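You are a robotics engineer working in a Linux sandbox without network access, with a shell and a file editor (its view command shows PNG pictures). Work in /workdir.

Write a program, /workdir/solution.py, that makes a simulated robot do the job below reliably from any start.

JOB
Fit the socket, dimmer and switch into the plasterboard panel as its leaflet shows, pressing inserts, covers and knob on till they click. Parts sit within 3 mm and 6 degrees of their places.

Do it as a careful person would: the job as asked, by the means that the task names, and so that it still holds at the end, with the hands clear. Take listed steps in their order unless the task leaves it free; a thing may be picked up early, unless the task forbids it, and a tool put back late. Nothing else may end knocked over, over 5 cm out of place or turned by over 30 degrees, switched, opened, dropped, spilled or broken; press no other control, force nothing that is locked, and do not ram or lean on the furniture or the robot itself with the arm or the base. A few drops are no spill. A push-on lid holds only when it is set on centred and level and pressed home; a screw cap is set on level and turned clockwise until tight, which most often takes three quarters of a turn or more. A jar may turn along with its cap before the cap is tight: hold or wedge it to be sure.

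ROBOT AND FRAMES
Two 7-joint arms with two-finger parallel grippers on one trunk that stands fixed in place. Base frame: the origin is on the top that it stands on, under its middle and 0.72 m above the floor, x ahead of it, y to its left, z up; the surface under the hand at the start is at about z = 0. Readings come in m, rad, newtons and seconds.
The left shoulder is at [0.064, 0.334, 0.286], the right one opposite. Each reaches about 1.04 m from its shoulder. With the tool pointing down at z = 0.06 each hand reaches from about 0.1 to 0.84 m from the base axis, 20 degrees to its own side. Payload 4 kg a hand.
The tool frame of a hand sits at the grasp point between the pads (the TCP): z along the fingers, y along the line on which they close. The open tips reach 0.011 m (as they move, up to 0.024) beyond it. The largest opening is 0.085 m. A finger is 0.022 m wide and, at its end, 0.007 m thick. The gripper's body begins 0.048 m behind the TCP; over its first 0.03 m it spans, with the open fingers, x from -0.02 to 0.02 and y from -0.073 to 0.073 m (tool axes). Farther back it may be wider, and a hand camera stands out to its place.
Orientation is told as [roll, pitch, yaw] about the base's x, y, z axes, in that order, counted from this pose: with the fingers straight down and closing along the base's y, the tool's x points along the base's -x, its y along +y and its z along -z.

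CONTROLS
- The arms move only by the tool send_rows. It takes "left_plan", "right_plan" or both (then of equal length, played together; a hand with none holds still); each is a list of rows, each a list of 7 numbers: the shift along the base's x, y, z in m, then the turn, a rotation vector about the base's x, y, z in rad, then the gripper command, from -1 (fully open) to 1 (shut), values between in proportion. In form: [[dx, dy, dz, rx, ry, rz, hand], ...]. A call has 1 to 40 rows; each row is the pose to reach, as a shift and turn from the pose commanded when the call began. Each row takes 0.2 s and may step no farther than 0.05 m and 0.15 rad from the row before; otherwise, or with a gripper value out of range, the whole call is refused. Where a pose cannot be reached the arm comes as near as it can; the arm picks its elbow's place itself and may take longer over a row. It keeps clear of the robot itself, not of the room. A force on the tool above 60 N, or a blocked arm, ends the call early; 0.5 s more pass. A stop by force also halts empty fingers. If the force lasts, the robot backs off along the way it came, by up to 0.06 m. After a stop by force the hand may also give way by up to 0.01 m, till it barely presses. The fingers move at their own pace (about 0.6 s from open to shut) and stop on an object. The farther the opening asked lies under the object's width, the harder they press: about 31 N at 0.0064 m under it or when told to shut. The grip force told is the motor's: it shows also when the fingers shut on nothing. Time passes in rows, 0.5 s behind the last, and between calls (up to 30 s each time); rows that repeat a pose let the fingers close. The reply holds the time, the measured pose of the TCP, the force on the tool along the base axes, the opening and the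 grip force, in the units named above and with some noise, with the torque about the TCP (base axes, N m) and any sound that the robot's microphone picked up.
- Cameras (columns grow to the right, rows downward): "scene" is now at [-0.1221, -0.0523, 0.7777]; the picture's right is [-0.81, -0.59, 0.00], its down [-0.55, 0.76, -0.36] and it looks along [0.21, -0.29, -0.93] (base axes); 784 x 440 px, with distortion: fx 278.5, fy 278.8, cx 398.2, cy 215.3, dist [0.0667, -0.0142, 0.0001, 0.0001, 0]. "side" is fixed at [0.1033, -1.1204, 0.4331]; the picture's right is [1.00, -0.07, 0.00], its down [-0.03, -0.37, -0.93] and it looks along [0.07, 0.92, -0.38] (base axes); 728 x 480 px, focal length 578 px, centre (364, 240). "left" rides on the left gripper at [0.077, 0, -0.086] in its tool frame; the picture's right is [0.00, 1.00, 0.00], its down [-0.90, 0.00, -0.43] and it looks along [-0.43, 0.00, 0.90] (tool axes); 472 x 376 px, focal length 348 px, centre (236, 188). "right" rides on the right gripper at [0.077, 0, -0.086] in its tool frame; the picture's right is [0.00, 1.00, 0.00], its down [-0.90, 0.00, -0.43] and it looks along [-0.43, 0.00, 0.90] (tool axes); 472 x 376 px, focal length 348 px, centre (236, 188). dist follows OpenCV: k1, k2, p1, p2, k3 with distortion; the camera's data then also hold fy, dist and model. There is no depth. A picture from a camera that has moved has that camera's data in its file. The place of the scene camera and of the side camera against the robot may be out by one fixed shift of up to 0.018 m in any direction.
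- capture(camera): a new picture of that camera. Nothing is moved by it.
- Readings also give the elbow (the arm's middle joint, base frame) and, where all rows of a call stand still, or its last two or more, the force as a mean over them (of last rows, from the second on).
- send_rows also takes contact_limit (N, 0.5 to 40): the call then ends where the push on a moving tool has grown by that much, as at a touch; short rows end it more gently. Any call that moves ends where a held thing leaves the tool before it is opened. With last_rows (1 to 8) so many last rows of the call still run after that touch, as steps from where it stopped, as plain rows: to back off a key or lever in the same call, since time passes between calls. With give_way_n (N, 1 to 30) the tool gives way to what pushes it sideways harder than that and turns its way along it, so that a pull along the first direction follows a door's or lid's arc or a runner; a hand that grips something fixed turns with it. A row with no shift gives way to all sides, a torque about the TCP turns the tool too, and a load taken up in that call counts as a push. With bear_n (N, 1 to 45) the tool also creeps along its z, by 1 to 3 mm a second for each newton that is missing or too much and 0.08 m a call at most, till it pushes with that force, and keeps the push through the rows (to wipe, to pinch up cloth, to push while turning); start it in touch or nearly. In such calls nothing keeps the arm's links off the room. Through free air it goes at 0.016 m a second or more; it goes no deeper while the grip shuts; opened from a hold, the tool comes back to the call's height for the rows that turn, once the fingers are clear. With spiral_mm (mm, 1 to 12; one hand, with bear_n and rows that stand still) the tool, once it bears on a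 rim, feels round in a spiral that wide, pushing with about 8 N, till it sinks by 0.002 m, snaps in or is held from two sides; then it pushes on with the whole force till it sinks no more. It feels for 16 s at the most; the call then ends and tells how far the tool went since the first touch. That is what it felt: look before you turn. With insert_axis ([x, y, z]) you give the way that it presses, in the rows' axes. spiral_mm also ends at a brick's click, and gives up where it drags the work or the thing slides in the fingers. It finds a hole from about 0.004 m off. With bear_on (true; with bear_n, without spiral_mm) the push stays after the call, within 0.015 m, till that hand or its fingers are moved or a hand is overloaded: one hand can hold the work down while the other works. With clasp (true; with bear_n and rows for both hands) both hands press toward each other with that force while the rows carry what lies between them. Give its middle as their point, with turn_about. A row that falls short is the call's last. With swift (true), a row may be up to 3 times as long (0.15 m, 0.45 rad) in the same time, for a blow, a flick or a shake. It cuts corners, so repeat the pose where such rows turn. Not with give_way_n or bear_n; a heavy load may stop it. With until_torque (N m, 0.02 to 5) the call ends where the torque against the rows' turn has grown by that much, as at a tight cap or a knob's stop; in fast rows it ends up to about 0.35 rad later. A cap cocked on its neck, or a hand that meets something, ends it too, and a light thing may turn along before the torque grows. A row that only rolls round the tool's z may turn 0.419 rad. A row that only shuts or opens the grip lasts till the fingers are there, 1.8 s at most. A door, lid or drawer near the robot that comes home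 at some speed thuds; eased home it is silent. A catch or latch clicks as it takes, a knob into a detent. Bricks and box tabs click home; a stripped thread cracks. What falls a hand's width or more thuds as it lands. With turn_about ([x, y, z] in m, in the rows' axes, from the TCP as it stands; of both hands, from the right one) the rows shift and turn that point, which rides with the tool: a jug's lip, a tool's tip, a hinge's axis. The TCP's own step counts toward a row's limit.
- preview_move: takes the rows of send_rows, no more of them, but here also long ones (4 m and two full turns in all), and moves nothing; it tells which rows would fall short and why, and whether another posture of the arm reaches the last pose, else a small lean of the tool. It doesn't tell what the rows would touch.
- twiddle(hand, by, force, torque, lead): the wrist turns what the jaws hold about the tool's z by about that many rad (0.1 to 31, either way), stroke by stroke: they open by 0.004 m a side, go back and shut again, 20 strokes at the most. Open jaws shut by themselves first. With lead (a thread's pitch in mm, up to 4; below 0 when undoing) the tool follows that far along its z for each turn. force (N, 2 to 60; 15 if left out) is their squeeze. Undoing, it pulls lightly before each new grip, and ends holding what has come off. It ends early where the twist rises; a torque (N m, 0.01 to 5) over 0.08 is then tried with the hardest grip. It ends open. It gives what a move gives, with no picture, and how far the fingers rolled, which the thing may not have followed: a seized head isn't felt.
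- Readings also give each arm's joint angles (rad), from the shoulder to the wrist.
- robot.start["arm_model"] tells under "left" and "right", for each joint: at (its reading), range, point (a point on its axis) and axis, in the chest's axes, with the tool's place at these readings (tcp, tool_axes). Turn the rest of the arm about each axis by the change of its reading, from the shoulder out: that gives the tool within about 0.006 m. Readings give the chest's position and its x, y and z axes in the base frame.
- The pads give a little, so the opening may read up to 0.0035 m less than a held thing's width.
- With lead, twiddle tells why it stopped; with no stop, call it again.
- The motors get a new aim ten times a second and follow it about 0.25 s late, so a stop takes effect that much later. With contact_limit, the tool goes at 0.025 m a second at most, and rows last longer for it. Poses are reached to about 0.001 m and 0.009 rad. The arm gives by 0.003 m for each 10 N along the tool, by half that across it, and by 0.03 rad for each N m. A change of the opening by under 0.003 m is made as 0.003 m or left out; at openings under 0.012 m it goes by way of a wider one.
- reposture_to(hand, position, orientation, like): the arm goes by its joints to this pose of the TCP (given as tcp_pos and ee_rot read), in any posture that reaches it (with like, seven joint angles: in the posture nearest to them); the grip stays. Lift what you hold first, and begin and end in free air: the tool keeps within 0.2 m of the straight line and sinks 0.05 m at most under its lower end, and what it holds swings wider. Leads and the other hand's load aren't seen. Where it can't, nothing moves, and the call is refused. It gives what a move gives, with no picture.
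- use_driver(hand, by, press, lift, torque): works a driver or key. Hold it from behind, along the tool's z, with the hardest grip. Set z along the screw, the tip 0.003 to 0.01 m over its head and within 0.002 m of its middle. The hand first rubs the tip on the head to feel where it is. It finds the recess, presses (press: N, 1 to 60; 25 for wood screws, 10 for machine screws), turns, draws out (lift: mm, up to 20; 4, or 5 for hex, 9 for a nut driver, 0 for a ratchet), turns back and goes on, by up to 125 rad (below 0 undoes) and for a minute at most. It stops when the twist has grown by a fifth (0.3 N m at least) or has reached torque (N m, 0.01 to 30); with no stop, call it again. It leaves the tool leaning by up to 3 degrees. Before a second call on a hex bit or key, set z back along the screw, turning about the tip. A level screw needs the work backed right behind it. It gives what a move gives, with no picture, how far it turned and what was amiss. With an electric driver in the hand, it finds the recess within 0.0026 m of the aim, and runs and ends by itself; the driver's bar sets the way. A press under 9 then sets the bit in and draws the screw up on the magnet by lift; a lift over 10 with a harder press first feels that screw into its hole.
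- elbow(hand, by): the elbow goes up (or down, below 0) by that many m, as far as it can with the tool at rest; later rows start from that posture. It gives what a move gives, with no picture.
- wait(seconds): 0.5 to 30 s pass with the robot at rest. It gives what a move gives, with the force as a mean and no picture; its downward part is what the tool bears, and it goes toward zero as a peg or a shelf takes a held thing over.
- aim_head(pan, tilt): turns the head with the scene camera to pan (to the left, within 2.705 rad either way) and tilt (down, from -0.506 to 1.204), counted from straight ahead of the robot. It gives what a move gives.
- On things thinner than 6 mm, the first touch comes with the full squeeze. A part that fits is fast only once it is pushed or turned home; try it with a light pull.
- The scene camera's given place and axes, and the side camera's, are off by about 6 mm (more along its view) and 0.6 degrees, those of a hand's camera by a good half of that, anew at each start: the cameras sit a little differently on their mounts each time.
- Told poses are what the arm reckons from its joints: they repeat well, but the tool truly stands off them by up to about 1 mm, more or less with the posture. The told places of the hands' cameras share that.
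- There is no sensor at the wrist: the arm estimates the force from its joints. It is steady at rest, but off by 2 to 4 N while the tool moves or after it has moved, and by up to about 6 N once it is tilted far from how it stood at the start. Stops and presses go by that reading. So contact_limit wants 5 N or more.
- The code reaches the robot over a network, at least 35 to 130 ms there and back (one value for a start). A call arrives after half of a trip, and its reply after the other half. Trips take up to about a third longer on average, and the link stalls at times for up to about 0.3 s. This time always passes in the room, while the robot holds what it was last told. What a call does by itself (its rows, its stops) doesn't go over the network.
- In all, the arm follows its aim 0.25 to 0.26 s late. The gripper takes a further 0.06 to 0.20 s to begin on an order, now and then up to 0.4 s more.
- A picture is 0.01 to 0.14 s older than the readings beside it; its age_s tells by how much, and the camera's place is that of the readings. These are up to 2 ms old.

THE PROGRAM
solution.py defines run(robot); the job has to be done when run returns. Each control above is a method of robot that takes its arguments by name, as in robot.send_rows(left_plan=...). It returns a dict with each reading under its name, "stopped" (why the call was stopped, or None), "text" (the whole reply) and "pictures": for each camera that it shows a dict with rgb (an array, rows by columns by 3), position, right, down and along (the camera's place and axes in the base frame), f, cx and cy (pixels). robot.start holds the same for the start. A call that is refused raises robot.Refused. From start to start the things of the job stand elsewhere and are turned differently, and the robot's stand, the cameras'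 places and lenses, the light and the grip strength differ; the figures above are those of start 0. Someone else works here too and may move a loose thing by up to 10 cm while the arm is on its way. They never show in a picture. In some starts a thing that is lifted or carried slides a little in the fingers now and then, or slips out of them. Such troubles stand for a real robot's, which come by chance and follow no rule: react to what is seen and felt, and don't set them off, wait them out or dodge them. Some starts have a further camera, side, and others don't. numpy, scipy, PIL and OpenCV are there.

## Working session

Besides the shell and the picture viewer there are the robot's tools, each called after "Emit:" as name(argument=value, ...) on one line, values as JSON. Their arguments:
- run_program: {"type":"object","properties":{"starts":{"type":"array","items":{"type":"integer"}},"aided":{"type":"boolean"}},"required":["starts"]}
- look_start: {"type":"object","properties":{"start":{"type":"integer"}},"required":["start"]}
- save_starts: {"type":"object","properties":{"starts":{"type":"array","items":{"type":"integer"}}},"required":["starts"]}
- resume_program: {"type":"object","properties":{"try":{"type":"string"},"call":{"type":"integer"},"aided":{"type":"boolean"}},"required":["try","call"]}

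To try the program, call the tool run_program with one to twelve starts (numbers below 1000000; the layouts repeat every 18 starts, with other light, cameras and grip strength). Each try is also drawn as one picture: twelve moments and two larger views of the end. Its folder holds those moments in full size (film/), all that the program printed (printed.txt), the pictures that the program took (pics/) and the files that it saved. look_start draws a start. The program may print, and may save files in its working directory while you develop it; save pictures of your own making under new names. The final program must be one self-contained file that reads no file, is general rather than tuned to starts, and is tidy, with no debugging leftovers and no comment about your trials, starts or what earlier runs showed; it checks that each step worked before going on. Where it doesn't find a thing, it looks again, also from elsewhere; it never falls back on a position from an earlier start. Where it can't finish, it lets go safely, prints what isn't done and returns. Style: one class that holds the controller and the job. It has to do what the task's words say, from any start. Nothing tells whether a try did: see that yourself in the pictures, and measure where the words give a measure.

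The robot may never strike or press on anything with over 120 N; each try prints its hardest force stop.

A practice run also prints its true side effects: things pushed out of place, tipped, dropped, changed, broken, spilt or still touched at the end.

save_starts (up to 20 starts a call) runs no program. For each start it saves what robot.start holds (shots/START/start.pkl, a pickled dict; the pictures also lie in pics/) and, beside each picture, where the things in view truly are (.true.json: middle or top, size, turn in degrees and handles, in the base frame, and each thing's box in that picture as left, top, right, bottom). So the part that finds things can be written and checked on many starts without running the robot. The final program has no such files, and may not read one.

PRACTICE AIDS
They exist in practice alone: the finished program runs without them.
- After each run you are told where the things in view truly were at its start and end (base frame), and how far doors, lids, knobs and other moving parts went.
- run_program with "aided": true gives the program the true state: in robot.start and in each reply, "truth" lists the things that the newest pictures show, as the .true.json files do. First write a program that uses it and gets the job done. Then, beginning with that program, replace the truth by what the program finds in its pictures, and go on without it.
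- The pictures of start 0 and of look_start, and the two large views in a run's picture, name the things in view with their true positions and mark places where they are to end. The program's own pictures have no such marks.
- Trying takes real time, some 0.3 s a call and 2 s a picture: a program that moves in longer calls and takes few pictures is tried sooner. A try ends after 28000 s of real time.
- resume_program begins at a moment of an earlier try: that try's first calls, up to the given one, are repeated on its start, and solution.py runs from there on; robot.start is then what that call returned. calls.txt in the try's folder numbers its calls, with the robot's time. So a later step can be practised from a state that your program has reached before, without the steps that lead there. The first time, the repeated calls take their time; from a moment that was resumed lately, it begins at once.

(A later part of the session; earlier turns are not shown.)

```bash
cd /workdir; cat src/a_head.py src/b_shapes.py
```

```text
"""Fits a socket, a dimmer and a switch into a plasterboard panel.

The order is the leaflet's: wall boxes, inserts, frame, covers, knob.  Things are
found by their colours and then measured by fitting their edges in the pictures.
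Lengths are in metres, and poses are 4 x 4 matrices in the base frame.
"""
import functools
import itertools
from types import SimpleNamespace

import cv2
import numpy as np
from scipy.optimize import least_squares
from scipy.spatial.transform import Rotation

HANDS = ("left", "right")
WOOD, PALE, DARK, GREEN, ORANGE, BLUE, OTHER, BARE = 1, 2, 4, 8, 16, 32, 64, 128
GREY = PALE | DARK
ANY = 127

BOARD_TOP = 0.056
PITCH = 0.071
FULL_OPENING = 0.085
WRIST, FOREARM, UPPER_ARM = 0.3096, 0.314, 0.421
CAMERA = np.array([0.077, 0.0, -0.086])
DOWN = np.diag([-1.0, 1.0, -1.0, 1.0])
LEANS = (0.0, *(side * lean for lean in (0.07, 0.14, 0.21, 0.28, 0.35, 0.48, 0.6) for side in (-1, 1)))
STEEP_LEANS = np.arange(-12, 13) * 0.115
HOVER = 0.065
PARKED = (-0.6, 0.1, 0.0, 1.7, 0.0, 1.35, 0.0)

# How far a part may be off, along and about three axes, when its edges are fitted.
FIRM = (0.0015, 0.0005, 0.001, 0.005, 0.02, 0.01)
SLID = (0.006, 0.001, 0.006, 0.02, 0.15, 0.03)
SPUN = (0.001, 0.0005, 0.001, 0.005, 0.01, 0.05)

CELL = 0.004
MAP_CORNER = np.array([-0.4, -1.1])
MAP_SIZE = (350, 550)
MAP_LEVELS = (0.0, 0.015, 0.03, 0.05, 0.075, 0.1, 0.13, 0.16, 0.2, 0.24)
TALLEST = 0.28
CARRY_LEVELS = (0.078, 0.098, 0.115, 0.145, 0.18, 0.23, TALLEST + 0.02)


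# Geometry

def wrap(angle, period=2 * np.pi):
    return (angle + period / 2) % period - period / 2


def shifted(x=0.0, y=0.0, z=0.0, yaw=0.0):
    cos, sin = np.cos(yaw), np.sin(yaw)
    return np.array([[cos, -sin, 0, x], [sin, cos, 0, y], [0, 0, 1, z], [0, 0, 0, 1]])


def nudge(step):
    """The pose made of a shift (first three numbers) and a rotation vector."""
    pose = shifted(*step[:3])
    pose[:3, :3] = Rotation.from_rotvec(step[3:]).as_matrix()
    return pose


def offset(start, end):
    """The shift and the turn, along and about the base's axes, from one pose to another."""
    turn = Rotation.from_matrix(end[:3, :3] @ start[:3, :3].T).as_rotvec()
    return np.r_[end[:3, 3] - start[:3, 3], turn]


def moved(pose, step):
    result = nudge(step) @ pose
    result[:3, 3] = pose[:3, 3] + step[:3]
    return result


def within(start, end, distance, angle):
    step = offset(start, end)
    return np.linalg.norm(step[:3]) < distance and np.linalg.norm(step[3:]) < angle


def raised(pose, height):
    return shifted(z=height) @ pose


def tool_pose(point, yaw, lean, roll=0.0):
    """The tool pointing down, but for a lean about the line on which the fingers close."""
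    return shifted(*point, yaw) @ nudge([0, 0, 0, roll, 0, 0]) @ nudge([0, 0, 0, 0, lean, 0]) @ DOWN


def backed(tool, distance):
    return tool @ shifted(z=-distance)


def carried(pose, points):
    return points @ pose[:3, :3].T + pose[:3, 3]


def heading(pose):
    return np.arctan2(-pose[0, 1], pose[1, 1])


def circle(diameter, x=0.0, y=0.0, corners=24):
    angles = np.arange(corners) * 2 * np.pi / corners
    return np.c_[np.cos(angles), np.sin(angles)] * diameter / 2 + (x, y)


def rectangle(length, width=None, x=0.0, y=0.0):
    half = np.array([length, width or length]) / 2
    return np.array([[-1, -1], [1, -1], [1, 1], [-1, 1]]) * half + (x, y)


def rim(outline, z, spacing=0.003):
    """Points along an outline at a height, each followed by its tangent."""
    rows = []
    for start, end in zip(outline, np.roll(outline, -1, axis=0)):
        length = np.linalg.norm(end - start)
        count = max(1, round(length / spacing))
        for share in (np.arange(count) + 0.5) / count:
            rows.append([*(start + share * (end - start)), z, *((end - start) / length), 0])
    return np.array(rows)


def dots(outline, z, spacing=0.012):
    return rim(outline, z, spacing)[:, :3]


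def ring(diameter, z, count=8, x=0.0):
    return np.c_[circle(diameter, x, corners=count), np.full(count, z)]


def lattice(steps, heights):
    return np.array(list(itertools.product(steps, steps, heights)))


def corners(solid):
    outline, bottom, top = solid
    return np.array([[*corner, z] for corner in outline for z in (bottom, top)])


def hidden(points, eye, pose, solid):
    """Which of the points a convex prism hides from the eye."""
    outline, bottom, top = solid
    sides = np.roll(outline, -1, axis=0) - outline
    normals = np.c_[sides[:, 1], -sides[:, 0]] / np.linalg.norm(sides, axis=1, keepdims=True)
    limits = np.r_[(normals * outline).sum(axis=1), top, -bottom] - 0.0004
    normals = np.r_[np.c_[normals, np.zeros(len(normals))], [[0, 0, 1], [0, 0, -1]]]
    back = np.linalg.inv(pose)
    start = carried(back, points) @ normals.T - limits
    rate = carried(back, eye) @ normals.T - limits - start
    crossing = -start / np.where(np.abs(rate) < 1e-9, 1e-9, rate)
    enters = np.where(rate < 0, crossing, 0).max(axis=1)
    return enters < np.where(rate < 0, 1, crossing).min(axis=1)


def fingertip(opening):
    """How far the fingertips reach beyond the TCP."""
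    return np.sqrt(0.0571 ** 2 - (opening / 2 - 0.0049) ** 2) - 0.0325


def finger_solids(opening):
    """The pads and knuckles, in the tool frame."""
    tip = fingertip(opening)
    pieces = ((0.022, 0.008, 0.0, 0.019), (0.022, 0.014, 0.019, 0.038),
              (0.038, 0.033, 0.038, 0.07))
    return [(rectangle(wide, thick, y=side * (opening + thick) / 2), tip - far, tip - near)
            for wide, thick, near, far in pieces for side in (-1, 1)]


@functools.lru_cache(None)
def hand_points(opening):
    """Points on the fingers, the gripper, its camera and the wrist, in the tool frame."""
    solids = [*finger_solids(opening), (rectangle(0.04, max(opening + 0.062, 0.125)), -0.1, -0.048),
              (rectangle(0.1, 0.09, x=-0.01), -0.16, -0.075), (rectangle(0.04, x=0.08), -0.12, -0.078),
              (rectangle(0.09, x=0.045), -0.17, -0.13), (circle(0.1, corners=12), -0.25, -0.2),
              (circle(0.14, corners=12), -0.35, -0.3)]
    return np.vstack([dots(outline, z, 0.008) for outline, *ends in solids for z in ends])


def wrist_radii(rise):
    """The nearest to the shoulder and the farthest that the wrist goes at ease, at that rise."""
    folded = max(0.258 ** 2 - rise ** 2, 0) ** 0.5
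    upright = max(FOREARM ** 2 - (UPPER_ARM - rise) ** 2, 0) ** 0.5 + 0.015
    return max(folded, upright), max(0.71 ** 2 - rise ** 2, 0) ** 0.5


def holds(grips, leans=LEANS):
    """Each grip at each lean, with its grasp: the tool's pose in the thing's frame."""
    result = []
    for grip, lean in itertools.product(grips, leans):
        tips = tool_pose((0, 0, 0.011 * abs(np.sin(lean))), grip.turn, lean)
        grasp = grip.frame @ backed(tips, fingertip(grip.width))
        result.append(SimpleNamespace(grip=grip, lean=lean, grasp=grasp))
    return result


def resting(form, pose):
    """The pose, raised or lowered till the thing lies on the bench."""
    return raised(pose, -min(carried(pose, corners(solid))[:, 2].min() for solid in form.solids))


def standing(pose):
    """Whether a thing at that pose stands on its feet on the bench."""
    return pose[2, 2] > 0.998 and pose[2, 3] < 0.003


def middle_of(form, pose):
    return pose @ shifted(z=form.height / 2)


def cells(points):
    return np.rint((points[..., :2] - MAP_CORNER) / CELL).astype(int).clip(0, np.array(MAP_SIZE) - 1)


def disc(radius):
    return cv2.getStructuringElement(cv2.MORPH_ELLIPSE, (2 * round(radius / CELL) + 1,) * 2)


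def relief(parts):
    """The map of the heights of these parts."""
    prisms = [carried(part.pose, corners(solid)) for part in parts for solid in part.form.solids]
    heights = np.zeros(MAP_SIZE, np.float32)
    for prism in sorted(prisms, key=lambda prism: prism[:, 2].max()):
        outline = cv2.convexHull(np.int32(cells(prism)[:, ::-1]))
        cv2.fillConvexPoly(heights, outline, float(prism[:, 2].max()))
    return heights


def clearance(heights, points):
    """How far the lowest of the points stays above a map of heights."""
    return (points[:, 2] - heights[tuple(cells(points).T)]).min()


# The things of the job.  Each has its origin in the middle of its underside and its x along
# the panel.
#   solids   convex prisms (outline, bottom, top)
#   edges    what a fit follows
#   chamfer  how far beside them the edges may show
#   under    more edges, for when it has fallen over
#   lying    its tilt when it lies on its side
#   spots    (points, colours, least share of them); the first hold however it is turned
#   period   the turn after which its outline is the same, 0 if it is round
#   marks    edges that tell its turn where its outline does not, and the turns to try
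#   grips    the ways in which the jaws can hold it
#   fronts   grips by which it is set on its feet, if they are not these
#   backs    grips from its underside
#   regrips  grips so high up that it can go all the way home in the jaws
#   repeat   the turn after which it fits its place again, 0 if any turn will do
#   home     its height on the panel; entry, mouth and inside are the heights above that at
#            which it may first touch, at which it has to be in line, and below which it is in
#   floor    the height of what lies under the fingertips there
#   guide    the part that it is lined up with, if not the whole panel
#   clicks   whether it clicks home
#   spins    whether it can turn in the fingers on its way in
#   play     how far it may end turned

def shape(solids, edges, spots, period, **handling):
    defaults = {"under": np.empty((0, 6)), "marks": None, "fronts": handling.get("grips"), "regrips": (), "lying": np.pi / 2, "repeat": period,
                "guide": None, "clicks": True, "spins": False, "play": 0.06, "chamfer": 0.0}
    return SimpleNamespace(solids=solids, edges=np.vstack(edges), spots=spots, period=period,
                           height=max(top for *_, top in solids), **{**defaults, **handling})


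def grips(width, height, turns, places=((0, 0),), seats=True, side=np.eye(4)):
    """Grips by the jaws' gap, the fingertips' place and their turn; not all suit the panel."""
    return [SimpleNamespace(width=width, frame=shifted(*place, height) @ side, turn=turn, seats=seats)
            for place in places for turn in turns]


def thing(form, pose, **more):
    return SimpleNamespace(form=form, pose=pose, **more)


def insert(boss, top, details, spots, period, turns, extra=(), **handling):
    body, plate = rectangle(0.04), rectangle(0.070)
    return shape(
        [(rectangle(0.036), 0, 0.002), (body, 0.002, 0.02), (circle(0.054), 0.02, 0.028), (plate, 0.028, 0.0289), (boss, 0.0289, top), *extra],
        [rim(plate, 0.0289), rim(boss, top), rim(boss, 0.0293, 0.006), *details],
        [*spots, (dots(rectangle(0.063), 0.029), GREY, 0.7),
         (dots(rectangle(0.077), 0.029), ANY - GREY, 0.5),
         (dots(rectangle(0.09), 0.015), WOOD, 0.3)],
        period, grips=grips(0.044, 0.0305, turns), fronts=grips(0.07, 0.016, SQUARE),
        backs=grips(0.07, 0.037, SQUARE, side=DOWN), lying=1.04,
        under=np.vstack([rim(body, 0.002), rim(rectangle(0.036), 0)]),
        home=0.0297, entry=0.028, mouth=0.028, inside=0.025,
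        floor=BOARD_TOP, play=0.019, **handling)


def cover(detail, spots, period, **handling):
    face = rectangle(0.0549)
    return shape(
        [(face, 0, 0.014)], [rim(face, 0.014), rim(face, 0, 0.009), detail],
        [(ring(0.046, 0.014), PALE, 0.8), *spots, (dots(rectangle(0.049), 0.014), PALE, 0.8),
         (dots(rectangle(0.061), 0.014), ANY - PALE, 0.5),
         (dots(rectangle(0.075), 0.007), WOOD, 0.3)],
        period, grips=grips(0.055, 0.006, SQUARE), regrips=grips(0.055, 0.0103, SQUARE),
        backs=grips(0.055, 0.011, SQUARE, side=DOWN),
        under=np.vstack([rim(face, 0, 0.005), rim(rectangle(0.045), 0)]),
        home=0.059, mouth=0.009, inside=0.006, floor=0.068, guide="frame", **handling)


SQUARE = np.arange(4) * np.pi / 2
ROUND = np.arange(16) * np.pi / 8
GANGS = (-PITCH, 0.0, PITCH)
BOARD = rectangle(0.300, 0.140)
LABEL_Y = -0.0562
PIN_HOLES = np.vstack([rim(circle(0.005, x, corners=12), 0.03) for x in (-0.0095, 0.0095)])
KNOCK_OUTS = np.vstack([rim(circle(0.015, *middle, corners=16), 0.003)
                        for middle in rectangle(0.026)])
SWITCH_STRIPE = rim(rectangle(0.0304, 0.0122), 0.0405, 0.002)
ROCKER_STRIPE = rim(rectangle(0.021, 0.0038), 0.0143, 0.0015)

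PANEL = shape(
    [(BOARD, 0, BOARD_TOP), (rectangle(0.34, 0.14), 0, 0.012)],
    [rim(BOARD, BOARD_TOP, 0.005), *(rim(circle(0.068, x), BOARD_TOP) for x in GANGS),
     *(rim(rectangle(0.060, 0.0153, x, LABEL_Y), BOARD_TOP, 0.004) for x in GANGS)],
    [(ring(0.12, BOARD_TOP, 16), GREEN, 0.25),
     (np.vstack([ring(0.056, BOARD_TOP, x=x) for x in GANGS]), ANY - GREEN, 0.7),
     (dots(rectangle(0.284, 0.084, y=0.001), BOARD_TOP, 0.03), GREEN, 0.7),
     (dots(rectangle(0.28, 0.01, y=-LABEL_Y), BOARD_TOP, 0.04), GREEN, 0.7),
     (dots(rectangle(0.19, 0.008, y=LABEL_Y), BOARD_TOP, 0.02), ANY - GREEN, 0.4),
     (dots(rectangle(0.32, 0.16), BOARD_TOP, 0.04), ANY - GREEN, 0.7)], 2 * np.pi)

PLAIN_BOARD = SimpleNamespace(solids=[(rectangle(0.294, 0.134), BOARD_TOP, BOARD_TOP)])
HOLES_AND_LABELS = SimpleNamespace(solids=[
    (outline, BOARD_TOP, BOARD_TOP) for x in GANGS
    for outline in (circle(0.072, x), rectangle(0.064, 0.019, x, LABEL_Y))])

SHAPES = {
    "wall box": shape(
        [(circle(0.0675), 0, 0.046), (circle(0.0705), 0.046, 0.047)],
        [rim(circle(0.0707, corners=48), 0.047), rim(circle(0.0619, corners=48), 0.047),
         rim(circle(0.068), 0.003, 0.009)],
        [(ring(0.05, 0.047, 12), ORANGE, 0.45), (ring(0.03, 0.047), ORANGE | OTHER, 0.7),
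         (ring(0.065, 0.047, 16), ORANGE | OTHER, 0.7), (ring(0.061, 0.003, 16), ORANGE | OTHER, 0.7),
         (ring(0.082, 0.047, 16), ANY - ORANGE - OTHER, 0.35), (ring(0.1, 0.024, 16), WOOD, 0.3)],
        0, marks=(KNOCK_OUTS, np.arange(-30, 30) * np.pi / 120), grips=grips(0.067, 0.035, ROUND),
        backs=grips(0.067, 0.022, ROUND, side=DOWN), under=rim(circle(0.0675, corners=48), 0.003),
        repeat=np.pi / 2, home=0.0103, entry=0.046, mouth=0.046, inside=0.043, floor=BOARD_TOP, clicks=False),
    "socket insert": insert(
        circle(0.0443, corners=32), 0.0401, [rim(circle(0.0382, corners=32), 0.0401)],
        [(np.vstack([ring(0.041, 0.04), ring(0.008, 0.04)]), GREY, 0.75)],
        np.pi, ROUND, marks=(PIN_HOLES, SQUARE[:2]), spins=True),
    "dimmer insert": insert(
        rectangle(0.0441), 0.0383, [], [(ring(0.032, 0.038), BLUE, 0.7)],
        np.pi / 2, SQUARE, [(circle(0.006, corners=8), 0.038, 0.055)]),
    "switch insert": insert(
        rectangle(0.0441), 0.0384, [SWITCH_STRIPE],
        [(ring(0.005, 0.04, 4), ORANGE, 0.7), (dots(rectangle(0.024, 0.005), 0.04), ORANGE, 0.7),
         (dots(rectangle(0.036, 0.026), 0.04), GREY, 0.7)],
        np.pi, SQUARE, marks=(SWITCH_STRIPE, SQUARE[:2])),
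    "frame": shape(
        [*((rectangle(0.223, 0.0122, y=y), 0, 0.012) for y in (-0.0344, 0.0344)),
         *((rectangle(0.0122, 0.081, x=x), 0, 0.012) for x in (-0.1054, 0.1054)),
         *((rectangle(0.0144, 0.081, x=x), 0, 0.012) for x in (-PITCH / 2, PITCH / 2))],
        [rim(rectangle(0.223, 0.081), 0.0119, 0.004),
         *(rim(rectangle(0.0566, x=x), 0.0119, 0.004) for x in GANGS)],
        [(ring(0.075, 0.012, 12), PALE, 0.5),
         (np.vstack([ring(0.04, 0.012, x=x) for x in GANGS]), ANY - PALE, 0.6),
         *((dots(rectangle(0.069, x=x), 0.012, 0.015), PALE, 0.72) for x in GANGS),
         (dots(rectangle(0.232, 0.09), 0.012, 0.03), ANY - PALE, 0.6)],
        np.pi, grips=[*grips(0.081, 0.003, SQUARE[::2], [(x, 0) for x in (0, -0.02, 0.02, -0.036, 0.036)]),
                      *grips(0.0122, 0.003, SQUARE[::2], [(0, -0.0344), (0, 0.0344)], seats=False)],
        backs=(),
        home=BOARD_TOP, entry=0.03, mouth=0.0027, inside=0.0007, floor=BOARD_TOP, clicks=False),
    "socket cover": cover(
        rim(circle(0.0384, corners=32), 0.0139), [(ring(0.026, 0.014), ANY - PALE, 0.7)],
        np.pi / 2, entry=0.012),
    "dimmer cover": cover(
        rim(circle(0.0088, corners=16), 0.014),
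        [(ring(0.017, 0.014, 12), PALE, 0.9), (ring(0.003, 0.014, 4), ANY - PALE - ORANGE, 0.5)],
        np.pi / 2, entry=0.026),
    "switch rocker": cover(
        ROCKER_STRIPE,
        [(dots(rectangle(0.02, 0.014), 0.014, 0.02)[::2], PALE, 0.9),
         (dots(rectangle(0.018, 0.0005), 0.014, 0.005), ORANGE | WOOD | OTHER, 0.6)],
        np.pi, marks=(ROCKER_STRIPE, SQUARE[:2]), entry=0.012),
    "knob": shape(
        [(circle(0.035), 0, 0.015), (circle(0.0329), 0.015, 0.016)],
        [rim(circle(0.0332, corners=48), 0.016), rim(circle(0.036, corners=10), 0, 0.02)],
        [(np.vstack([ring(0.012, 0.016), ring(0.028, 0.016)]), GREY, 0.85),
         (ring(0.04, 0.016, 16), ANY - PALE, 0.7), (ring(0.056, 0.008, 16), WOOD, 0.5)],
        0, grips=grips(0.035, 0.005, ROUND), backs=grips(0.035, 0.012, ROUND, side=DOWN),
        home=0.0737, entry=0.011,
        mouth=0.011, inside=0.008, floor=0.073, chamfer=0.0005),
}

WALL_BOX = SHAPES["wall box"]
STEPS = (("wall box", 0), ("wall box", 1), ("wall box", 2),
         ("socket insert", 0), ("dimmer insert", 1), ("switch insert", 2), ("frame", 1),
         ("socket cover", 0), ("dimmer cover", 1), ("switch rocker", 2), ("knob", 1))
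```

```bash
cd /workdir; cat src/c_vision.py
```

```text
# Pictures

def project(view, points, pose=None):
    pose = view.pose if pose is None else pose
    local = (points - pose[:3, 3]) @ pose[:3, :3]
    return local[..., :2] / np.maximum(local[..., 2:], 1e-3) * view.focal + view.centre


def colours_at(view, points):
    """The colour class of each point's pixel: 0 outside the picture or behind the fingers."""
    pixels = np.rint(project(view, points)).astype(int)
    rows, columns = view.colours.shape
    return view.colours[pixels[..., 1].clip(0, rows - 1), pixels[..., 0].clip(0, columns - 1)]


def chroma(rgb):
    """Log ratios red to green and green to blue, and the log of the brightness."""
    logs = np.log(cv2.GaussianBlur(rgb.astype(np.float32), (0, 0), 0.7) + 4)
    return np.dstack([logs[..., 0] - logs[..., 1], logs[..., 1] - logs[..., 2], logs.mean(axis=2)])


def bench_tint(tints):
    """The bench's own chroma in a picture, by which the camera's colour cast is removed."""
    samples = tints.reshape(-1, 3)[::7]
    tint = np.array([0.16, 0.29, 5.0])
    for radius in (0.12, 0.08, 0.05, 0.05):
        near = np.linalg.norm(samples[:, :2] - tint[:2], axis=1) < radius
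        if near.mean() < 0.03:
            break
        tint = np.median(samples[near], axis=0)
    return tint


def classify(tints):
    """Colour classes from chroma that is counted from the bench's.

    Wood is also BARE where it is surely the bench: well lit, smooth and part of a wide patch.
    """
    red, yellow, light = np.moveaxis(tints, 2, 0)
    pallor = -(0.15 * red + 0.25 * yellow) / 0.085
    green = 0.6 * yellow - red
    classes = np.select(
        [(red > 0.2) & (light > -2.3), pallor > 1.6, (pallor > 0.5) & (green > 0.042),
         (pallor > 0.52) & (light > -0.55), pallor > 0.52, (pallor > -0.9) & (abs(green) < 0.08)],
        [ORANGE, BLUE, GREEN, PALE, DARK, WOOD], OTHER)
    rough = cv2.morphologyEx(cv2.GaussianBlur(light, (0, 0), 1), cv2.MORPH_GRADIENT, np.ones((5, 5)))
    plain = (-0.6 < pallor) & (pallor < 0.25) & (abs(green) < 0.05) & (light > -0.55) & (rough < 0.16)
    plain = cv2.erode(cv2.medianBlur(plain.astype(np.uint8), 5), np.ones((3, 3)))
    _, patches, stats, _ = cv2.connectedComponentsWithStats(plain)
    return (classes + BARE * (plain & (stats[patches, cv2.CC_STAT_AREA] > 1500))).astype(np.uint8)


def view_of(picture):
    """A picture without distortion, with its colour classes and its camera's told pose."""
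    focal = np.array([picture["f"], picture.get("fy", picture["f"])])
    centre = np.array([picture["cx"], picture["cy"]]) - 0.5
    rgb = picture["rgb"]
    if "dist" in picture:
        lens = np.array([[focal[0], 0, centre[0]], [0, focal[1], centre[1]], [0, 0, 1]])
        rgb = cv2.undistort(rgb, lens, np.array(picture["dist"], float))
    told = np.eye(4)
    told[:3] = np.array([picture[key] for key in ("right", "down", "along", "position")]).T
    tints = chroma(rgb)
    colours = np.pad(classify(tints - bench_tint(tints))[2:-2, 2:-2], 2)
    opponents = np.float32([[1 / 3, 0.8, -0.6], [1 / 3, 0, 1.2], [1 / 3, -0.8, -0.6]])
    image = cv2.GaussianBlur(rgb.astype(np.float32), (0, 0), 0.6) @ opponents
    return SimpleNamespace(told=told, pose=told, focal=focal, centre=centre, colours=colours,
                           image=image)


def carve(skyline, view):
    """Lowers a map of heights to where the camera sees past it onto the bare bench."""
    for height in MAP_LEVELS:
        rows, columns = np.nonzero(skyline > height)
        points = np.c_[np.c_[rows, columns] * CELL + MAP_CORNER, np.full(len(rows), height)]
        free = colours_at(view, points) & BARE > 0
        skyline[rows[free], columns[free]] = height


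def spot_shares(view, spots, places, yaws):
    """For each place and yaw, the share of the spots in sight that has the right colour."""
    points, wanted, _ = spots
    turned = (points[:, 0] + 1j * points[:, 1]) * np.exp(1j * yaws)[:, None]
    heights = np.broadcast_to(points[:, 2], turned.shape)
    found = colours_at(view, places[:, None] + np.stack([turned.real, turned.imag, heights], -1))
    in_sight = np.maximum((found > 0).sum(axis=1), 0.7 * len(points))
    return (found & wanted > 0).sum(axis=1) / in_sight


def sightings(view, form, level=0.0, most=5):
    """Rough poses, the best first, at which a thing standing at that level shows its colours."""
    eye = view.pose[:3, 3]
    size = np.ptp(form.edges[:, 1])
    stride = max(2, round(size / 30 * view.focal[0] / eye[2]))
    rows, columns = np.nonzero(view.colours[::stride, ::stride])
    rays = np.c_[(np.c_[columns, rows] * stride - view.centre) / view.focal, np.ones(len(rows))]
    rays = rays @ view.pose[:3, :3].T
    rays = rays[rays[:, 2] < -0.6 * np.linalg.norm(rays, axis=1)]
    places = eye + rays * ((level + form.height - eye[2]) / rays[:, 2:])
    places[:, 2] = level
    yaws, scores = np.zeros(len(places)), np.zeros(len(places))
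    for number, spots in enumerate(form.spots):
        if number == 1 and form.period:
            turns = np.arange(0, form.period - 0.01, np.pi / 30)
            yaws = np.tile(turns, len(places))
            places, scores = places.repeat(len(turns), axis=0), scores.repeat(len(turns))
        batches = np.array_split(np.arange(len(places)), len(places) // 20000 + 1)
        shares = np.concatenate([spot_shares(view, spots, places[i], yaws[i]) for i in batches])
        good = shares >= spots[2]
        places, yaws, scores = places[good], yaws[good], (scores + shares)[good]
    poses = []
    while len(places) and len(poses) < most:
        best = scores.argmax()
        apart = np.linalg.norm(places - places[best], axis=1)
        turn = wrap(yaws - yaws[best], form.period or 1)
        alike = (apart < size / 4) & (abs(turn) < 0.4) & (scores > scores[best] - 0.05)
        poses.append(shifted(*places[alike].mean(axis=0), yaws[best] + turn[alike].mean()))
        places, yaws, scores = (values[apart > size / 2] for values in (places, yaws, scores))
    return poses


def edge_profiles(view, points, tangents, reach):
    """Pixels, normals, and the contrast across the edge at quarter pixels along each normal."""
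    pixels = project(view, points)
    along = project(view, points + 1e-4 * tangents) - pixels
    along /= np.linalg.norm(along, axis=1, keepdims=True) + 1e-12
    normals = along[:, ::-1] * (1, -1)
    steps = np.arange(-4 * reach - 3, 4 * reach + 4) / 4
    lines = pixels[:, None] + steps[:, None] * normals[:, None]
    values = sum(cv2.remap(view.image, (lines + side * along[:, None]).astype(np.float32), None,
                           cv2.INTER_CUBIC, borderMode=cv2.BORDER_REPLICATE) for side in (-1, 0, 1))
    return pixels, normals, np.linalg.norm(values[:, 6:] - values[:, :-6], axis=2) / 3


def fit_edges(view, form, pose, spread, axes=None, screens=()):
    """Moves a pose, within about the spread along and about the axes, onto the picture's edges.

    screens are things that may hide edges.  Returns the pose, the share of the edges in
    sight that were found, and those edges with their pixels; None if too few are in sight.
    """
    axes = pose if axes is None else axes
    local = np.linalg.inv(axes) @ pose
    spread = np.array(spread)
    outline = form.edges if pose[2, 2] > 0.9 else np.vstack([form.edges, form.under])
    random = np.random.default_rng(0)
    step = np.zeros(6)

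    def pose_at(units):
        return axes @ nudge(units * spread) @ local

    for stage in range(4):
        pose = pose_at(step)
        points = carried(pose, outline[:, :3])
        shown = colours_at(view, points) > 0
        for screen in [thing(form, pose), *screens]:
            for solid in screen.form.solids:
                shown &= ~hidden(points, view.pose[:3, 3], screen.pose, solid)
        if shown.sum() < 20:
            return None
        edges, points = outline[shown], points[shown]
        pixels = project(view, points)
        motion = np.stack([project(view, carried(pose_at(step + 0.01 * unit), edges[:, :3]))
                           - pixels for unit in np.eye(6)], axis=2) / 0.01
        reach = 2 if stage else int(min(2.5 * np.linalg.norm(motion, axis=(1, 2)).max(), 60)) + 2
        _, normals, contrast = edge_profiles(view, points, edges[:, 3:] @ pose[:3, :3].T, reach)
        slopes = np.einsum("ni,nij->nj", normals, motion)
        index = np.arange(len(points))
        if stage == 0:
            for width in (1.0, 0.5, 0.25, 0.12, 0.06):
                blur = max(width * reach / 5, 0.5)
                merit = cv2.GaussianBlur(contrast / (contrast + 12), (0, 1), blur)
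                tries = np.vstack([step, step + width * random.normal(size=(1200, 6))])
                cells = np.rint(4 * (tries @ slopes.T + reach)).astype(int).clip(0, 8 * reach)
                step = tries[np.argmax(merit[index, cells].mean(1) - 0.004 * (tries ** 2).sum(1))]
            continue
        before, middle, after = contrast[:, :-2], contrast[:, 1:-1], contrast[:, 2:]
        offsets = np.arange(1 - 4 * reach, 4 * reach) / 4
        peaks = np.where((middle > before) & (middle >= after), np.minimum(middle, 30), 0)
        best = (peaks * np.exp(-(offsets / 1.5) ** 2)).argmax(axis=1)
        before, middle, after = (values[index, best] for values in (before, middle, after))
        misses = offsets[best] + (before - after) / np.minimum(before - 2 * middle + after, -1e-6) / 8
        trust = np.clip((peaks[index, best] - 4) / 12, 0, 1)
        change = np.zeros(6)
        for _ in range(5):
            weights = trust / (1 + ((misses - slopes @ change) / 0.4) ** 2)
            weighted = slopes.T * weights
            change = np.linalg.solve(weighted @ slopes + np.eye(6), weighted @ misses - step)
        step = step + change
    slack = form.chamfer * view.focal[0] / np.linalg.norm(points - view.pose[:3, 3], axis=1)
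    found = (trust > 0.1) & (abs(misses - slopes @ change) < 0.9 + slack)
    return SimpleNamespace(pose=pose_at(step), support=found.mean(), points=edges[found, :3],
                           pixels=(pixels + misses[:, None] * normals)[found],
                           normals=normals[found])


def turned_by_marks(view, form, pose):
    """The pose turned so that the thing's marks lie on edges in the picture."""
    if form.marks is None:
        return pose
    marks, turns = form.marks

    def merit(turned):
        contrast = edge_profiles(view, carried(turned, marks[:, :3]),
                                 marks[:, 3:] @ turned[:3, :3].T, 1)[2].max(axis=1)
        return np.mean(contrast / (contrast + 10))

    return max((pose @ shifted(yaw=turn) for turn in turns), key=merit)


def detections(view, form, level=0.0):
    """Fits of all things of one shape that stand upright at that level."""
    fits = []
    for pose in sightings(view, form, level):
        spread = (0.002, 0.002, 0.0003, 0.002, 0.002, 0.06 if form.period else 1e-4)
        fit = fit_edges(view, form, pose, spread)
        if fit is None or fit.support < 0.72:
            continue
        fit.pose = turned_by_marks(view, form, fit.pose)
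        place, yaw = fit.pose[None, :3, 3], np.array([heading(fit.pose)])
        shares = [spot_shares(view, spots, place, yaw)[0] for spots in form.spots]
        if all(share >= spots[2] for share, spots in zip(shares, form.spots)):
            fit.merit = fit.support + np.mean(shares)
            fits.append(fit)
    return fits


def painted(view, form, pose):
    """The mask of the pixels that a thing covers."""
    mask = np.zeros_like(view.colours)
    for solid in form.solids:
        outline = np.int32(np.rint(project(view, carried(pose, corners(solid)))))
        cv2.fillConvexPoly(mask, cv2.convexHull(outline), 1)
    return mask


def behind(view, heights):
    """The mask of the pixels that look onto something in a map of heights."""
    rows, columns = np.indices(view.colours.shape)
    rays = np.dstack([(np.dstack([columns, rows]) - view.centre) / view.focal, np.ones(rows.shape)])
    rays, eye = rays @ view.pose[:3, :3].T, view.pose[:3, 3]
    rays = rays / np.minimum(rays[..., 2:], -0.01)
    spots = [(cells(eye + rays * (level - eye[2])), level) for level in np.arange(0, eye[2], 0.01)]
    return np.any([heights[spot[..., 0], spot[..., 1]] > level + 0.003 for spot, level in spots], axis=0)


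def most_novel(views, form, points):
    """The point round which the views show the most novel pixels, and the share of these."""
    shares = np.zeros(len(points))
    for view in views:
        distance = np.linalg.norm(points.mean(axis=0) - view.pose[:3, 3])
        size = 0.4 * np.ptp(form.edges[:, 1]) * view.focal[0] / distance
        blurred = cv2.GaussianBlur(np.pad(view.novelty[1:-1, 1:-1].clip(0), 1), (0, 0), size)
        columns, rows = np.rint(project(view, points)).astype(int).T
        inside = (0 <= rows) & (rows < len(blurred)) & (0 <= columns) & (columns < blurred.shape[1])
        shares[inside] += blurred[rows[inside], columns[inside]] / len(views)
    return points[shares.argmax()], shares.max()


def silhouettes(views, form, point):
    """Poses, however turned, with the middle near a point, that best cover the novel pixels."""
    random = np.random.default_rng(0)
    lift = shifted(z=-form.height / 2)

    def scored(pose):
        masks = [painted(view, form, pose @ lift) for view in views]
        return sum(view.novelty[mask > 0].sum() for view, mask in zip(views, masks)), pose

    field = [scored(shifted(*point, yaw) @ nudge([0, 0, 0, 0, tilt, 0]))
             for tilt in (0, form.lying, np.pi) for yaw in ROUND]
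    for width, count in ((1.0, 32), (0.7, 20), (0.5, 12), (0.3, 8), (0.2, 5)):
        for _ in range(30):
            steps = width * random.normal(size=(len(field), 6)) * np.repeat([0.005, 0.1], 3)
            field = [max(old, scored(moved(old[1], step)), key=lambda entry: entry[0])
                     for old, step in zip(field, steps)]
        field = sorted(field, key=lambda entry: entry[0])[-count:]
    return [pose @ flip @ shifted(yaw=turn) @ lift for _, pose in field for flip in (np.eye(4), DOWN)
            for turn in (SQUARE[:2] if form.period == np.pi else [0])]


def fit_views(views, form, pose, screens):
    """A thing fitted to the edges in several views; its merit is how many more were found than not."""
    for size in (1.0, 0.4, 0.1):
        spread = size * np.array([0.002, 0.002, 0.002, 0.05, 0.05, 0.05 if form.period else 1e-4])
        fits = []
        for view in views:
            fit = fit_edges(view, form, pose, spread, middle_of(form, pose), screens)
            if fit and fit.support:
                pose = fit.pose
                fits.append(fit)
    found, shown = (sum(len(fit.points) / fit.support ** power for fit in fits) for power in (0, 1))
    return thing(form, pose, merit=found - 3 * (shown - found), view=None)
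```

```bash
cd /workdir; sed -n 1,400p src/d_job.py
```

```text
class Fitter:
    """Drives the robot and does the job.  A step that goes wrong raises RuntimeError."""

    def __init__(self, robot):
        self.robot = robot
        self.readings = dict(robot.start)
        self.shoulders = {hand: np.array([*robot.start["arm_model"][hand]["point"][0][:2],
                                          robot.start["chest position"][2]]) for hand in HANDS}
        self.hand = self.aim = self.panel = self.held = self.lost = None
        self.gap = FULL_OPENING
        self.sounds = ""
        self.mount = np.eye(4)
        self.skyline = np.full(MAP_SIZE, TALLEST, np.float32)
        self.loose, self.fitted, self.failed_grasps = [], [], []

    # The arm

    def call(self, control, **arguments):
        reply = control(**arguments)
        self.readings.update(reply)
        self.sounds += str(reply.get("heard") or "")
        return reply

    def tool(self):
        turn = Rotation.from_euler("xyz", self.readings[f"{self.hand}_ee_rot"]).as_rotvec()
        return nudge([*self.readings[f"{self.hand}_tcp_pos"], *turn]) @ DOWN

    def opening(self):
        return self.readings[f"{self.hand}_opening"]

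    def gripping(self, grip):
        return abs(self.opening() - grip.width) < 0.003

    def use(self, hand):
        self.hand = hand
        self.aim = self.tool()

    def polar(self, pose):
        """The wrist's radius, bearing and rise from the shoulder; the tool's twist, lean and roll."""
        x, y, rise = pose[:3, 3] - WRIST * pose[:3, 2] - self.shoulders[self.hand]
        bearing = np.arctan2(y, x)
        return np.array([np.hypot(x, y), bearing, rise, wrap(heading(pose) - bearing - np.pi),
                         np.arctan2(pose[2, 0], -pose[2, 2]), np.arcsin(pose[2, 1])])

    def from_polar(self, radius, bearing, rise, twist, lean=0.0, roll=0.0):
        wrist = self.shoulders[self.hand] + (radius * np.cos(bearing), radius * np.sin(bearing), rise)
        return tool_pose(wrist, bearing + twist + np.pi, lean, roll) @ shifted(z=WRIST)

    def strain(self, pose):
        """How awkward a pose is for the arm; infinite where it is out of reach."""
        if pose[2, 2] > -0.6:
            return np.inf
        radius, bearing, rise, twist, _, roll = self.polar(pose)
        nearest, farthest = wrist_radii(rise)
        spare = min(radius - nearest, farthest - radius)
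        if spare < 0 or abs(twist) > 2.65 or abs(bearing) > 2.3:
            return np.inf
        return (8 * max(0.012 - spare, 0) + 0.01 * twist ** 2 + 0.3 * max(abs(twist) - 2.2, 0)
                + 3 * roll ** 2)

    def rows(self, poses):
        """The poses as a plan for the hand, with turns that run on past half a circle."""
        rows, last = [], np.zeros(3)
        for pose in poses:
            shift, turn = np.split(offset(self.aim, pose), 2)
            other = turn * (1 - 2 * np.pi / max(np.linalg.norm(turn), 1e-6))
            last = min(turn, other, key=lambda way: np.linalg.norm(way - last))
            rows.append([*shift.tolist(), *last.tolist(), 1 - 2 * self.gap / FULL_OPENING])
        return {f"{self.hand}_plan": rows}

    def follow(self, poses, **options):
        """Takes the tool through the poses, and tells whether it got to the last."""
        for first in range(0, len(poses), 40):
            batch = poses[first:first + 40]
            stopped = self.call(self.robot.send_rows, **self.rows(batch), **options)["stopped"]
            arrived = not stopped and within(self.tool(), batch[-1], 0.004, 0.05)
            pushing = not stopped and "contact_limit" in options
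            self.aim = batch[-1] if arrived or pushing else self.tool()
            if self.held and ("left the tool" in str(stopped) or not self.gripping(self.held.hold.grip)):
                self.held, self.lost = None, self.aim
                raise RuntimeError("it slipped out of the fingers")
            if not arrived:
                return False
        return True

    def straight(self, goal, stride=0.02, **options):
        step = offset(self.aim, goal)
        count = int(max(np.linalg.norm(step[:3]) / stride, np.linalg.norm(step[3:]) / 0.1)) + 1
        poses = [moved(self.aim, step * row / count) for row in range(1, count + 1)]
        return self.follow([*poses, goal], **options)

    def rise(self, height):
        self.straight(raised(self.aim, height), 0.01)

    def lower(self, height, force=7, stride=0.002):
        """Goes straight down to a height, and tells whether it got there without that push."""
        return self.straight(raised(self.aim, height - self.aim[2, 3]), stride, contact_limit=force)

    def line_up(self, goal, point):
        """Goes to a pose nearby, then corrects the yaw and the place of a point in the tool frame."""
        if not any(self.straight(goal, 0.004, contact_limit=8) for _ in range(2)):
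            raise RuntimeError("something is in the way")
        for _ in range(3):
            miss = offset(self.tool() @ point, goal @ point) * (1, 1, 1, 0, 0, 1)
            if np.linalg.norm(miss[:2]) < 0.00025 and abs(miss[2]) < 0.0006 and abs(miss[5]) < 0.006:
                return
            self.aim = moved(goal, -0.6 * miss)
            self.straight(goal)

    def set_gap(self, gap):
        self.gap = min(gap, FULL_OPENING)
        self.follow([self.aim, self.aim])

    def leg(self, start, end):
        """Poses, a row apart, between two sets of polar coordinates."""
        count = 1
        while True:
            shares = np.linspace(0, 1, count + 1)
            shares = (shares + shares ** 2 * (3 - 2 * shares)) / 2
            poses = [self.from_polar(*(start + share * (end - start))) for share in shares]
            steps = np.reshape([offset(*pair) for pair in zip(poses, poses[1:])], (-1, 2, 3))
            excess = (np.linalg.norm(steps, axis=2) / (0.04, 0.13)).max()
            if excess < 1:
                return poses[1:]
            count = int(count * excess) + 1

    def crossings(self, start, end):
        """Paths between two sets of polar coordinates: the direct one, then detours."""
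        yield self.leg(start, end)
        rise = max(start[2], end[2])
        for radius in (min(start[0], end[0]), 0.33):
            for bearing, attitude in itertools.product((start[1], end[1]), (start[3:], end[3:])):
                corner = np.array([np.clip(radius, *wrist_radii(rise)), bearing, rise, *attitude])
                yield self.leg(start, corner) + self.leg(corner, end)

    def route(self, start, goal):
        """Poses that lead up, round the shoulder as low as is safe, and down to the goal."""
        points = hand_points(self.opening())
        if self.held:
            points = np.vstack([points, carried(self.held.pose, self.held.form.edges[:, :3])])
        ends = [self.polar(pose) for pose in (start, goal)]
        tight, roomy = self.obstacles(0.004), self.obstacles(0.016)

        def clear(pose):
            near = any(within(pose, self.from_polar(*top), 0.04, 0.4) for top in tops)
            return clearance(tight if near else roomy, carried(pose, points)) > 0.012

        for level in CARRY_LEVELS:
            tops = [end.copy() for end in ends]
            for top, pose in zip(tops, (start, goal)):
                top[2] += max(level - carried(pose, points)[:, 2].min(), 0)
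                top[0] = np.clip(top[0], *wrist_radii(top[2]))
            crossing = next((path for path in self.crossings(*tops) if all(map(clear, path))), None)
            if crossing:
                break
        return [*self.leg(ends[0], tops[0]), *(crossing or self.leg(*tops)), *self.leg(tops[1], ends[1]), goal]

    def travel(self, goal):
        if self.follow(self.route(self.aim, goal)):
            return
        if not self.readings["stopped"]:
            self.rise(max(TALLEST + 0.05 - self.aim[2, 3], 0))
            self.unwind()
            if self.follow(self.route(self.aim, goal)):
                return
        raise RuntimeError("the arm did not get there")

    def feasible(self, poses):
        """Whether the robot says that the arm can go from where it is through these poses."""
        path = [pose for ends in zip([self.aim, *poses], poses) for pose in self.route(*ends)]
        some = path[::-(len(path) // 40 + 1)][::-1]
        return "every row is in reach" in self.call(self.robot.preview_move, **self.rows(some))["text"]

    def parking_pose(self):
        return self.from_polar(0.34, 0.6 * np.sign(self.shoulders[self.hand][1]), TALLEST + 0.07, 0)

    def unwind(self):
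        """From high up, goes by the joints to the parking pose, with the elbow up and the wrist plain."""
        pose = self.parking_pose()
        self.call(self.robot.reposture_to, hand=self.hand, position=pose[:3, 3].tolist(),
                  orientation=[0, 0, float(heading(pose))], like=list(PARKED))
        self.aim = self.tool()

    def park(self):
        self.travel(self.parking_pose())
        if abs(np.subtract(self.readings[f"{self.hand}_joint angles"], PARKED))[1:].max() > 1.2:
            self.unwind()

    # Looking

    def look(self):
        """A view from the hand's camera, with the fingers blanked out."""
        view = view_of(self.call(self.robot.capture, camera=self.hand)["pictures"][self.hand])
        view.pose = view.told @ self.mount
        fingers = painted(view, SimpleNamespace(solids=finger_solids(self.opening())), self.tool())
        view.colours[cv2.dilate(fingers, np.ones((21, 21))) > 0] = 0
        return view

    def look_at(self, point, distance, lean=0.3, twist=None):
        """A view of a point from about that far, lean and twist; None if the arm can't give one."""
        heights, points = self.obstacles(0.02), hand_points(FULL_OPENING)
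        weight, twist = (0.2, self.polar(self.aim)[3] / 2) if twist is None else (1, twist)
        standoff = shifted(*(np.array([0.33, 0, -0.944]) * distance - CAMERA))
        options = []
        for yaw, tilt in itertools.product(np.arange(24) * np.pi / 12, np.arange(-1, 5) * 0.15):
            pose = tool_pose(point, yaw, tilt) @ standoff
            cost = self.strain(pose) + 2 * abs(tilt - lean) + weight * abs(self.polar(pose)[3] - twist)
            if cost < np.inf and clearance(heights, carried(pose, points)) > 0.01:
                options.append((cost, pose))
        for _, pose in sorted(options, key=lambda option: option[0])[:5]:
            if self.feasible([pose]):
                self.gap = FULL_OPENING
                self.travel(pose)
                return self.look()
        return None

    def overviews(self):
        """Views of the bench from the head as it stands, then turned, then from the hands."""
        for pan in (None, -1.0, 0.0, 1.0):
            if pan is not None:
                self.call(self.robot.aim_head, pan=pan, tilt=1.1)
            yield view_of(self.call(self.robot.capture, camera="scene")["pictures"]["scene"])
        for hand, x, y in itertools.product(HANDS, (0.25, 0.5), (0.0, 0.25, 0.5)):
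            self.use(hand)
            view = self.look_at((x, y * np.sign(self.shoulders[hand][1]), 0), 0.5)
            self.park()
            if view:
                yield view

    def find_panel(self):
        for view in self.overviews():
            for pose in sightings(view, PANEL):
                fit = fit_edges(view, PANEL, pose, (0.006, 0.006, 0.001, 0.001, 0.001, 0.04))
                if fit and fit.support > 0.55:
                    self.panel = shifted(*fit.pose[:2, 3], 0, heading(fit.pose))
                    return
        raise RuntimeError("the panel was not found")

    def round_panel(self, radius, count):
        return np.c_[circle(2 * radius, *self.panel[:2, 3], corners=count), np.zeros(count)]

    def survey(self):
        """Looks at the panel and round it, to calibrate the camera and to find the parts."""
        requests = [(point, 0.44) for point in self.round_panel(0.25, 7)]
        requests += [(self.panel[:3, 3], *angle) for angle in (
            (0.36, 0.0, 2.2), (0.27, 0.3, 0.8), (0.36, 0.3, -0.8), (0.27, 0.0, -2.2))]
        views = []
        for request in requests:
            view = self.look_at(*request)
            if view:
                carve(self.skyline, view)
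                views.append(view)
        self.calibrate(views)
        self.skyline[:] = TALLEST
        for view in views:
            view.pose = view.told @ self.mount
            self.take_stock(view)

    def calibrate(self, views):
        """Finds together the panel's pose and how the camera sits on its mount."""
        spread = (0.008, 0.008, 0.005, 0.01, 0.01, 0.025)
        fits = [(view, fit_edges(view, PANEL, self.panel, spread)) for view in views]
        fits = [(view, fit) for view, fit in fits if fit and fit.support > 0.6 and len(fit.points) > 80]
        if len(fits) < 3:
            raise RuntimeError("the panel was not seen well enough")
        scale = np.array([0.005] * 3 + [0.008] * 3 + [0.05, 0.05, 0.2])

        def poses(values):
            return nudge(values[:6]), self.panel @ shifted(*values[6:8], yaw=values[8])

        def misses(values):
            mount, panel = poses(values)
            return np.concatenate([values / scale, *(
                ((project(view, carried(panel, fit.points), view.told @ mount) - fit.pixels)
                 * fit.normals).sum(axis=1) for view, fit in fits)])

        self.mount, self.panel = poses(least_squares(misses, 0 * scale, x_scale=0.01, loss="soft_l1").x)

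    def take_stock(self, view):
        """Brings the map and the list of loose parts up to date with a view."""
        carve(self.skyline, view)
        self.loose = [part for part in self.loose if np.mean(
            colours_at(view, carried(part.pose, part.form.spots[0][0])) & WOOD) < 0.7]
        to_panel = np.linalg.inv(self.panel)
        for kind in dict(STEPS[len(self.fitted):]):
            form = SHAPES[kind]
            for fit in detections(view, form):
                if all(abs(carried(to_panel, fit.pose[:3, 3])[:2]) < (0.17, 0.08)):
                    continue
                rivals = [part for part in self.loose if within(part.pose, fit.pose, 0.03, 4)]
                if all(standing(part.pose) and (part.form is form or part.merit < fit.merit) for part in rivals):
                    self.forget(*rivals)
                    self.loose.append(thing(form, fit.pose, merit=fit.merit, view=view))

    def forget(self, *parts):
        self.loose = [part for part in self.loose if all(part is not gone for gone in parts)]

    def assembly(self):
        """The panel, once it is found, and the parts fitted to it."""
        return [] if self.panel is None else [thing(PANEL, self.panel), *self.fitted]

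    def obstacles(self, margin, without=None):
        """A map of heights, widened by the margin: known things by their shape, others as carved."""
        parts = self.assembly() + self.loose
        unknown = np.where(cv2.dilate(relief(parts), disc(0.012)) > 0, 0, self.skyline)
        unknown = cv2.morphologyEx(unknown, cv2.MORPH_OPEN, disc(0.008))
        known = relief([part for part in parts if part is not without])
        return cv2.dilate(np.maximum(known, unknown), disc(margin))

    def mark_novelty(self, view):
        """Marks each pixel: 1 if it shows something unknown, below 0 if it shows bench or board."""
        known = behind(view, self.obstacles(0.004)) & (painted(view, PLAIN_BOARD, self.panel) == 0)
        for part in [thing(HOLES_AND_LABELS, self.panel), *self.fitted, *self.loose]:
            known |= cv2.dilate(painted(view, part.form, part.pose), np.ones((5, 5))) > 0
        shows = [view.colours & colours > 0 for colours in (BARE | GREEN, WOOD, ANY)]
        view.novelty = np.float32(np.select([shows[0], shows[1], shows[2] & ~known], [-1, -0.2, 1]))

    def new_in(self, view, form):
        """Takes stock from a view, but returns the poses of new parts of that shape instead of listing them."""
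        before = list(self.loose)
        self.take_stock(view)
        new = [part for part in self.loose
               if part.form is form and not any(within(part.pose, old.pose, 0.02, 4) for old in before)]
        self.forget(*new)
        return [part.pose for part in new]

    def study(self, form, point, guesses):
        """Looks at a point from four sides for a part that may lie anyhow; lists it if it is there."""
        angles = ((0.0, -1.8), (0.45, -0.8), (0.0, 0.6), (0.45, 1.8))
        views = [view for view in (self.look_at(point, 0.25, *angle) for angle in angles) if view]
        self.park()
        for view in views:
            guesses = guesses + self.new_in(view, form)
            self.mark_novelty(view)
        point, _ = most_novel(views, form, point + lattice(*[np.arange(-0.032, 0.033, 0.004)] * 2))
        screens = self.assembly() + self.loose
        fits = [fit_views(views, form, pose, screens) for pose in guesses + silhouettes(views, form, point)]
        fits = [fit for fit in fits if fit.merit > 25 and resting(form, fit.pose)[2, 3] < fit.pose[2, 3] + 0.003]
        if fits:
            self.loose.append(thing(form, max(fits, key=lambda fit: fit.merit).pose, merit=2, view=None))
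        return bool(fits)

    def study_seat(self, form, seat):
        return self.study(form, middle_of(form, seat)[:3, 3], [seat, raised(seat, 0.006)])

    def search(self, form, place):
        """Looks round a place, and studies the likeliest thing there that is not yet known."""
        view = self.look_at(place, 0.38)
        if view is None:
            return
        guesses = self.new_in(view, form)
        self.mark_novelty(view)
        points = place + lattice(np.arange(-0.24, 0.25, 0.008), [0.0])
        points[:, 2] = relief(self.assembly())[tuple(cells(points).T)] + form.height / 2
        point, share = most_novel([view], form, points)
        if guesses or share > 0.2:
            self.study(form, middle_of(form, guesses[0])[:3, 3] if guesses else point, guesses)

    def find(self, form, seat):
        """Looks about, first where a part was lost, till a loose one of that shape is known."""
        if self.lost is not None:
            place, self.lost = self.lost[:3, 3] * (1, 1, 0), None
            self.park()
            if np.linalg.norm((place - seat[:3, 3])[:2]) > 0.06 or not self.study_seat(form, seat):
                self.search(form, place)
        places = [self.panel[:3, 3], *self.round_panel(0.22, 7), None, *self.round_panel(0.42, 10),
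                  *self.round_panel(0.12, 5), *self.round_panel(0.32, 9)]
        for place in places:
            if any(part.form is form for part in self.loose):
                return
            if place is None:
                self.study_seat(form, seat)
            else:
                self.search(form, place)
        raise LookupError("a part was not found")

    def measure(self, view, part):
        """Corrects the pose of a loose part from a view, and tells whether the view shows it."""
        level = (0.0003, 0.002, 0.002) if standing(part.pose) else (0.0015, 0.02, 0.02)
        spread = (0.002, 0.002, *level, 0.03 if part.form.period else 1e-4)
        fit = fit_edges(view, part.form, part.pose, spread, screens=self.assembly())
        if fit is None or fit.support < 0.55:
            self.forget(part)
            self.lost = part.pose
            return False
        part.pose, part.view = fit.pose, view
        return True

    def fit_held(self, view, spread):
        """A fit of the part in the fingers, with the spread along and about the jaws' level axes."""
        tool = self.tool()
        axes = shifted(*carried(tool, np.array([0, 0, fingertip(self.opening())])), heading(tool))
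        fit = fit_edges(view, self.held.form, tool @ self.held.pose, spread, axes)
        if fit is None:
            raise RuntimeError("it was not seen in the fingers")
        fit.pose = np.linalg.inv(tool) @ fit.pose
        return fit

    def drift(self, view, guides, seat, part):
        """The small move from where the guides are thought to be to where a view shows them.
```

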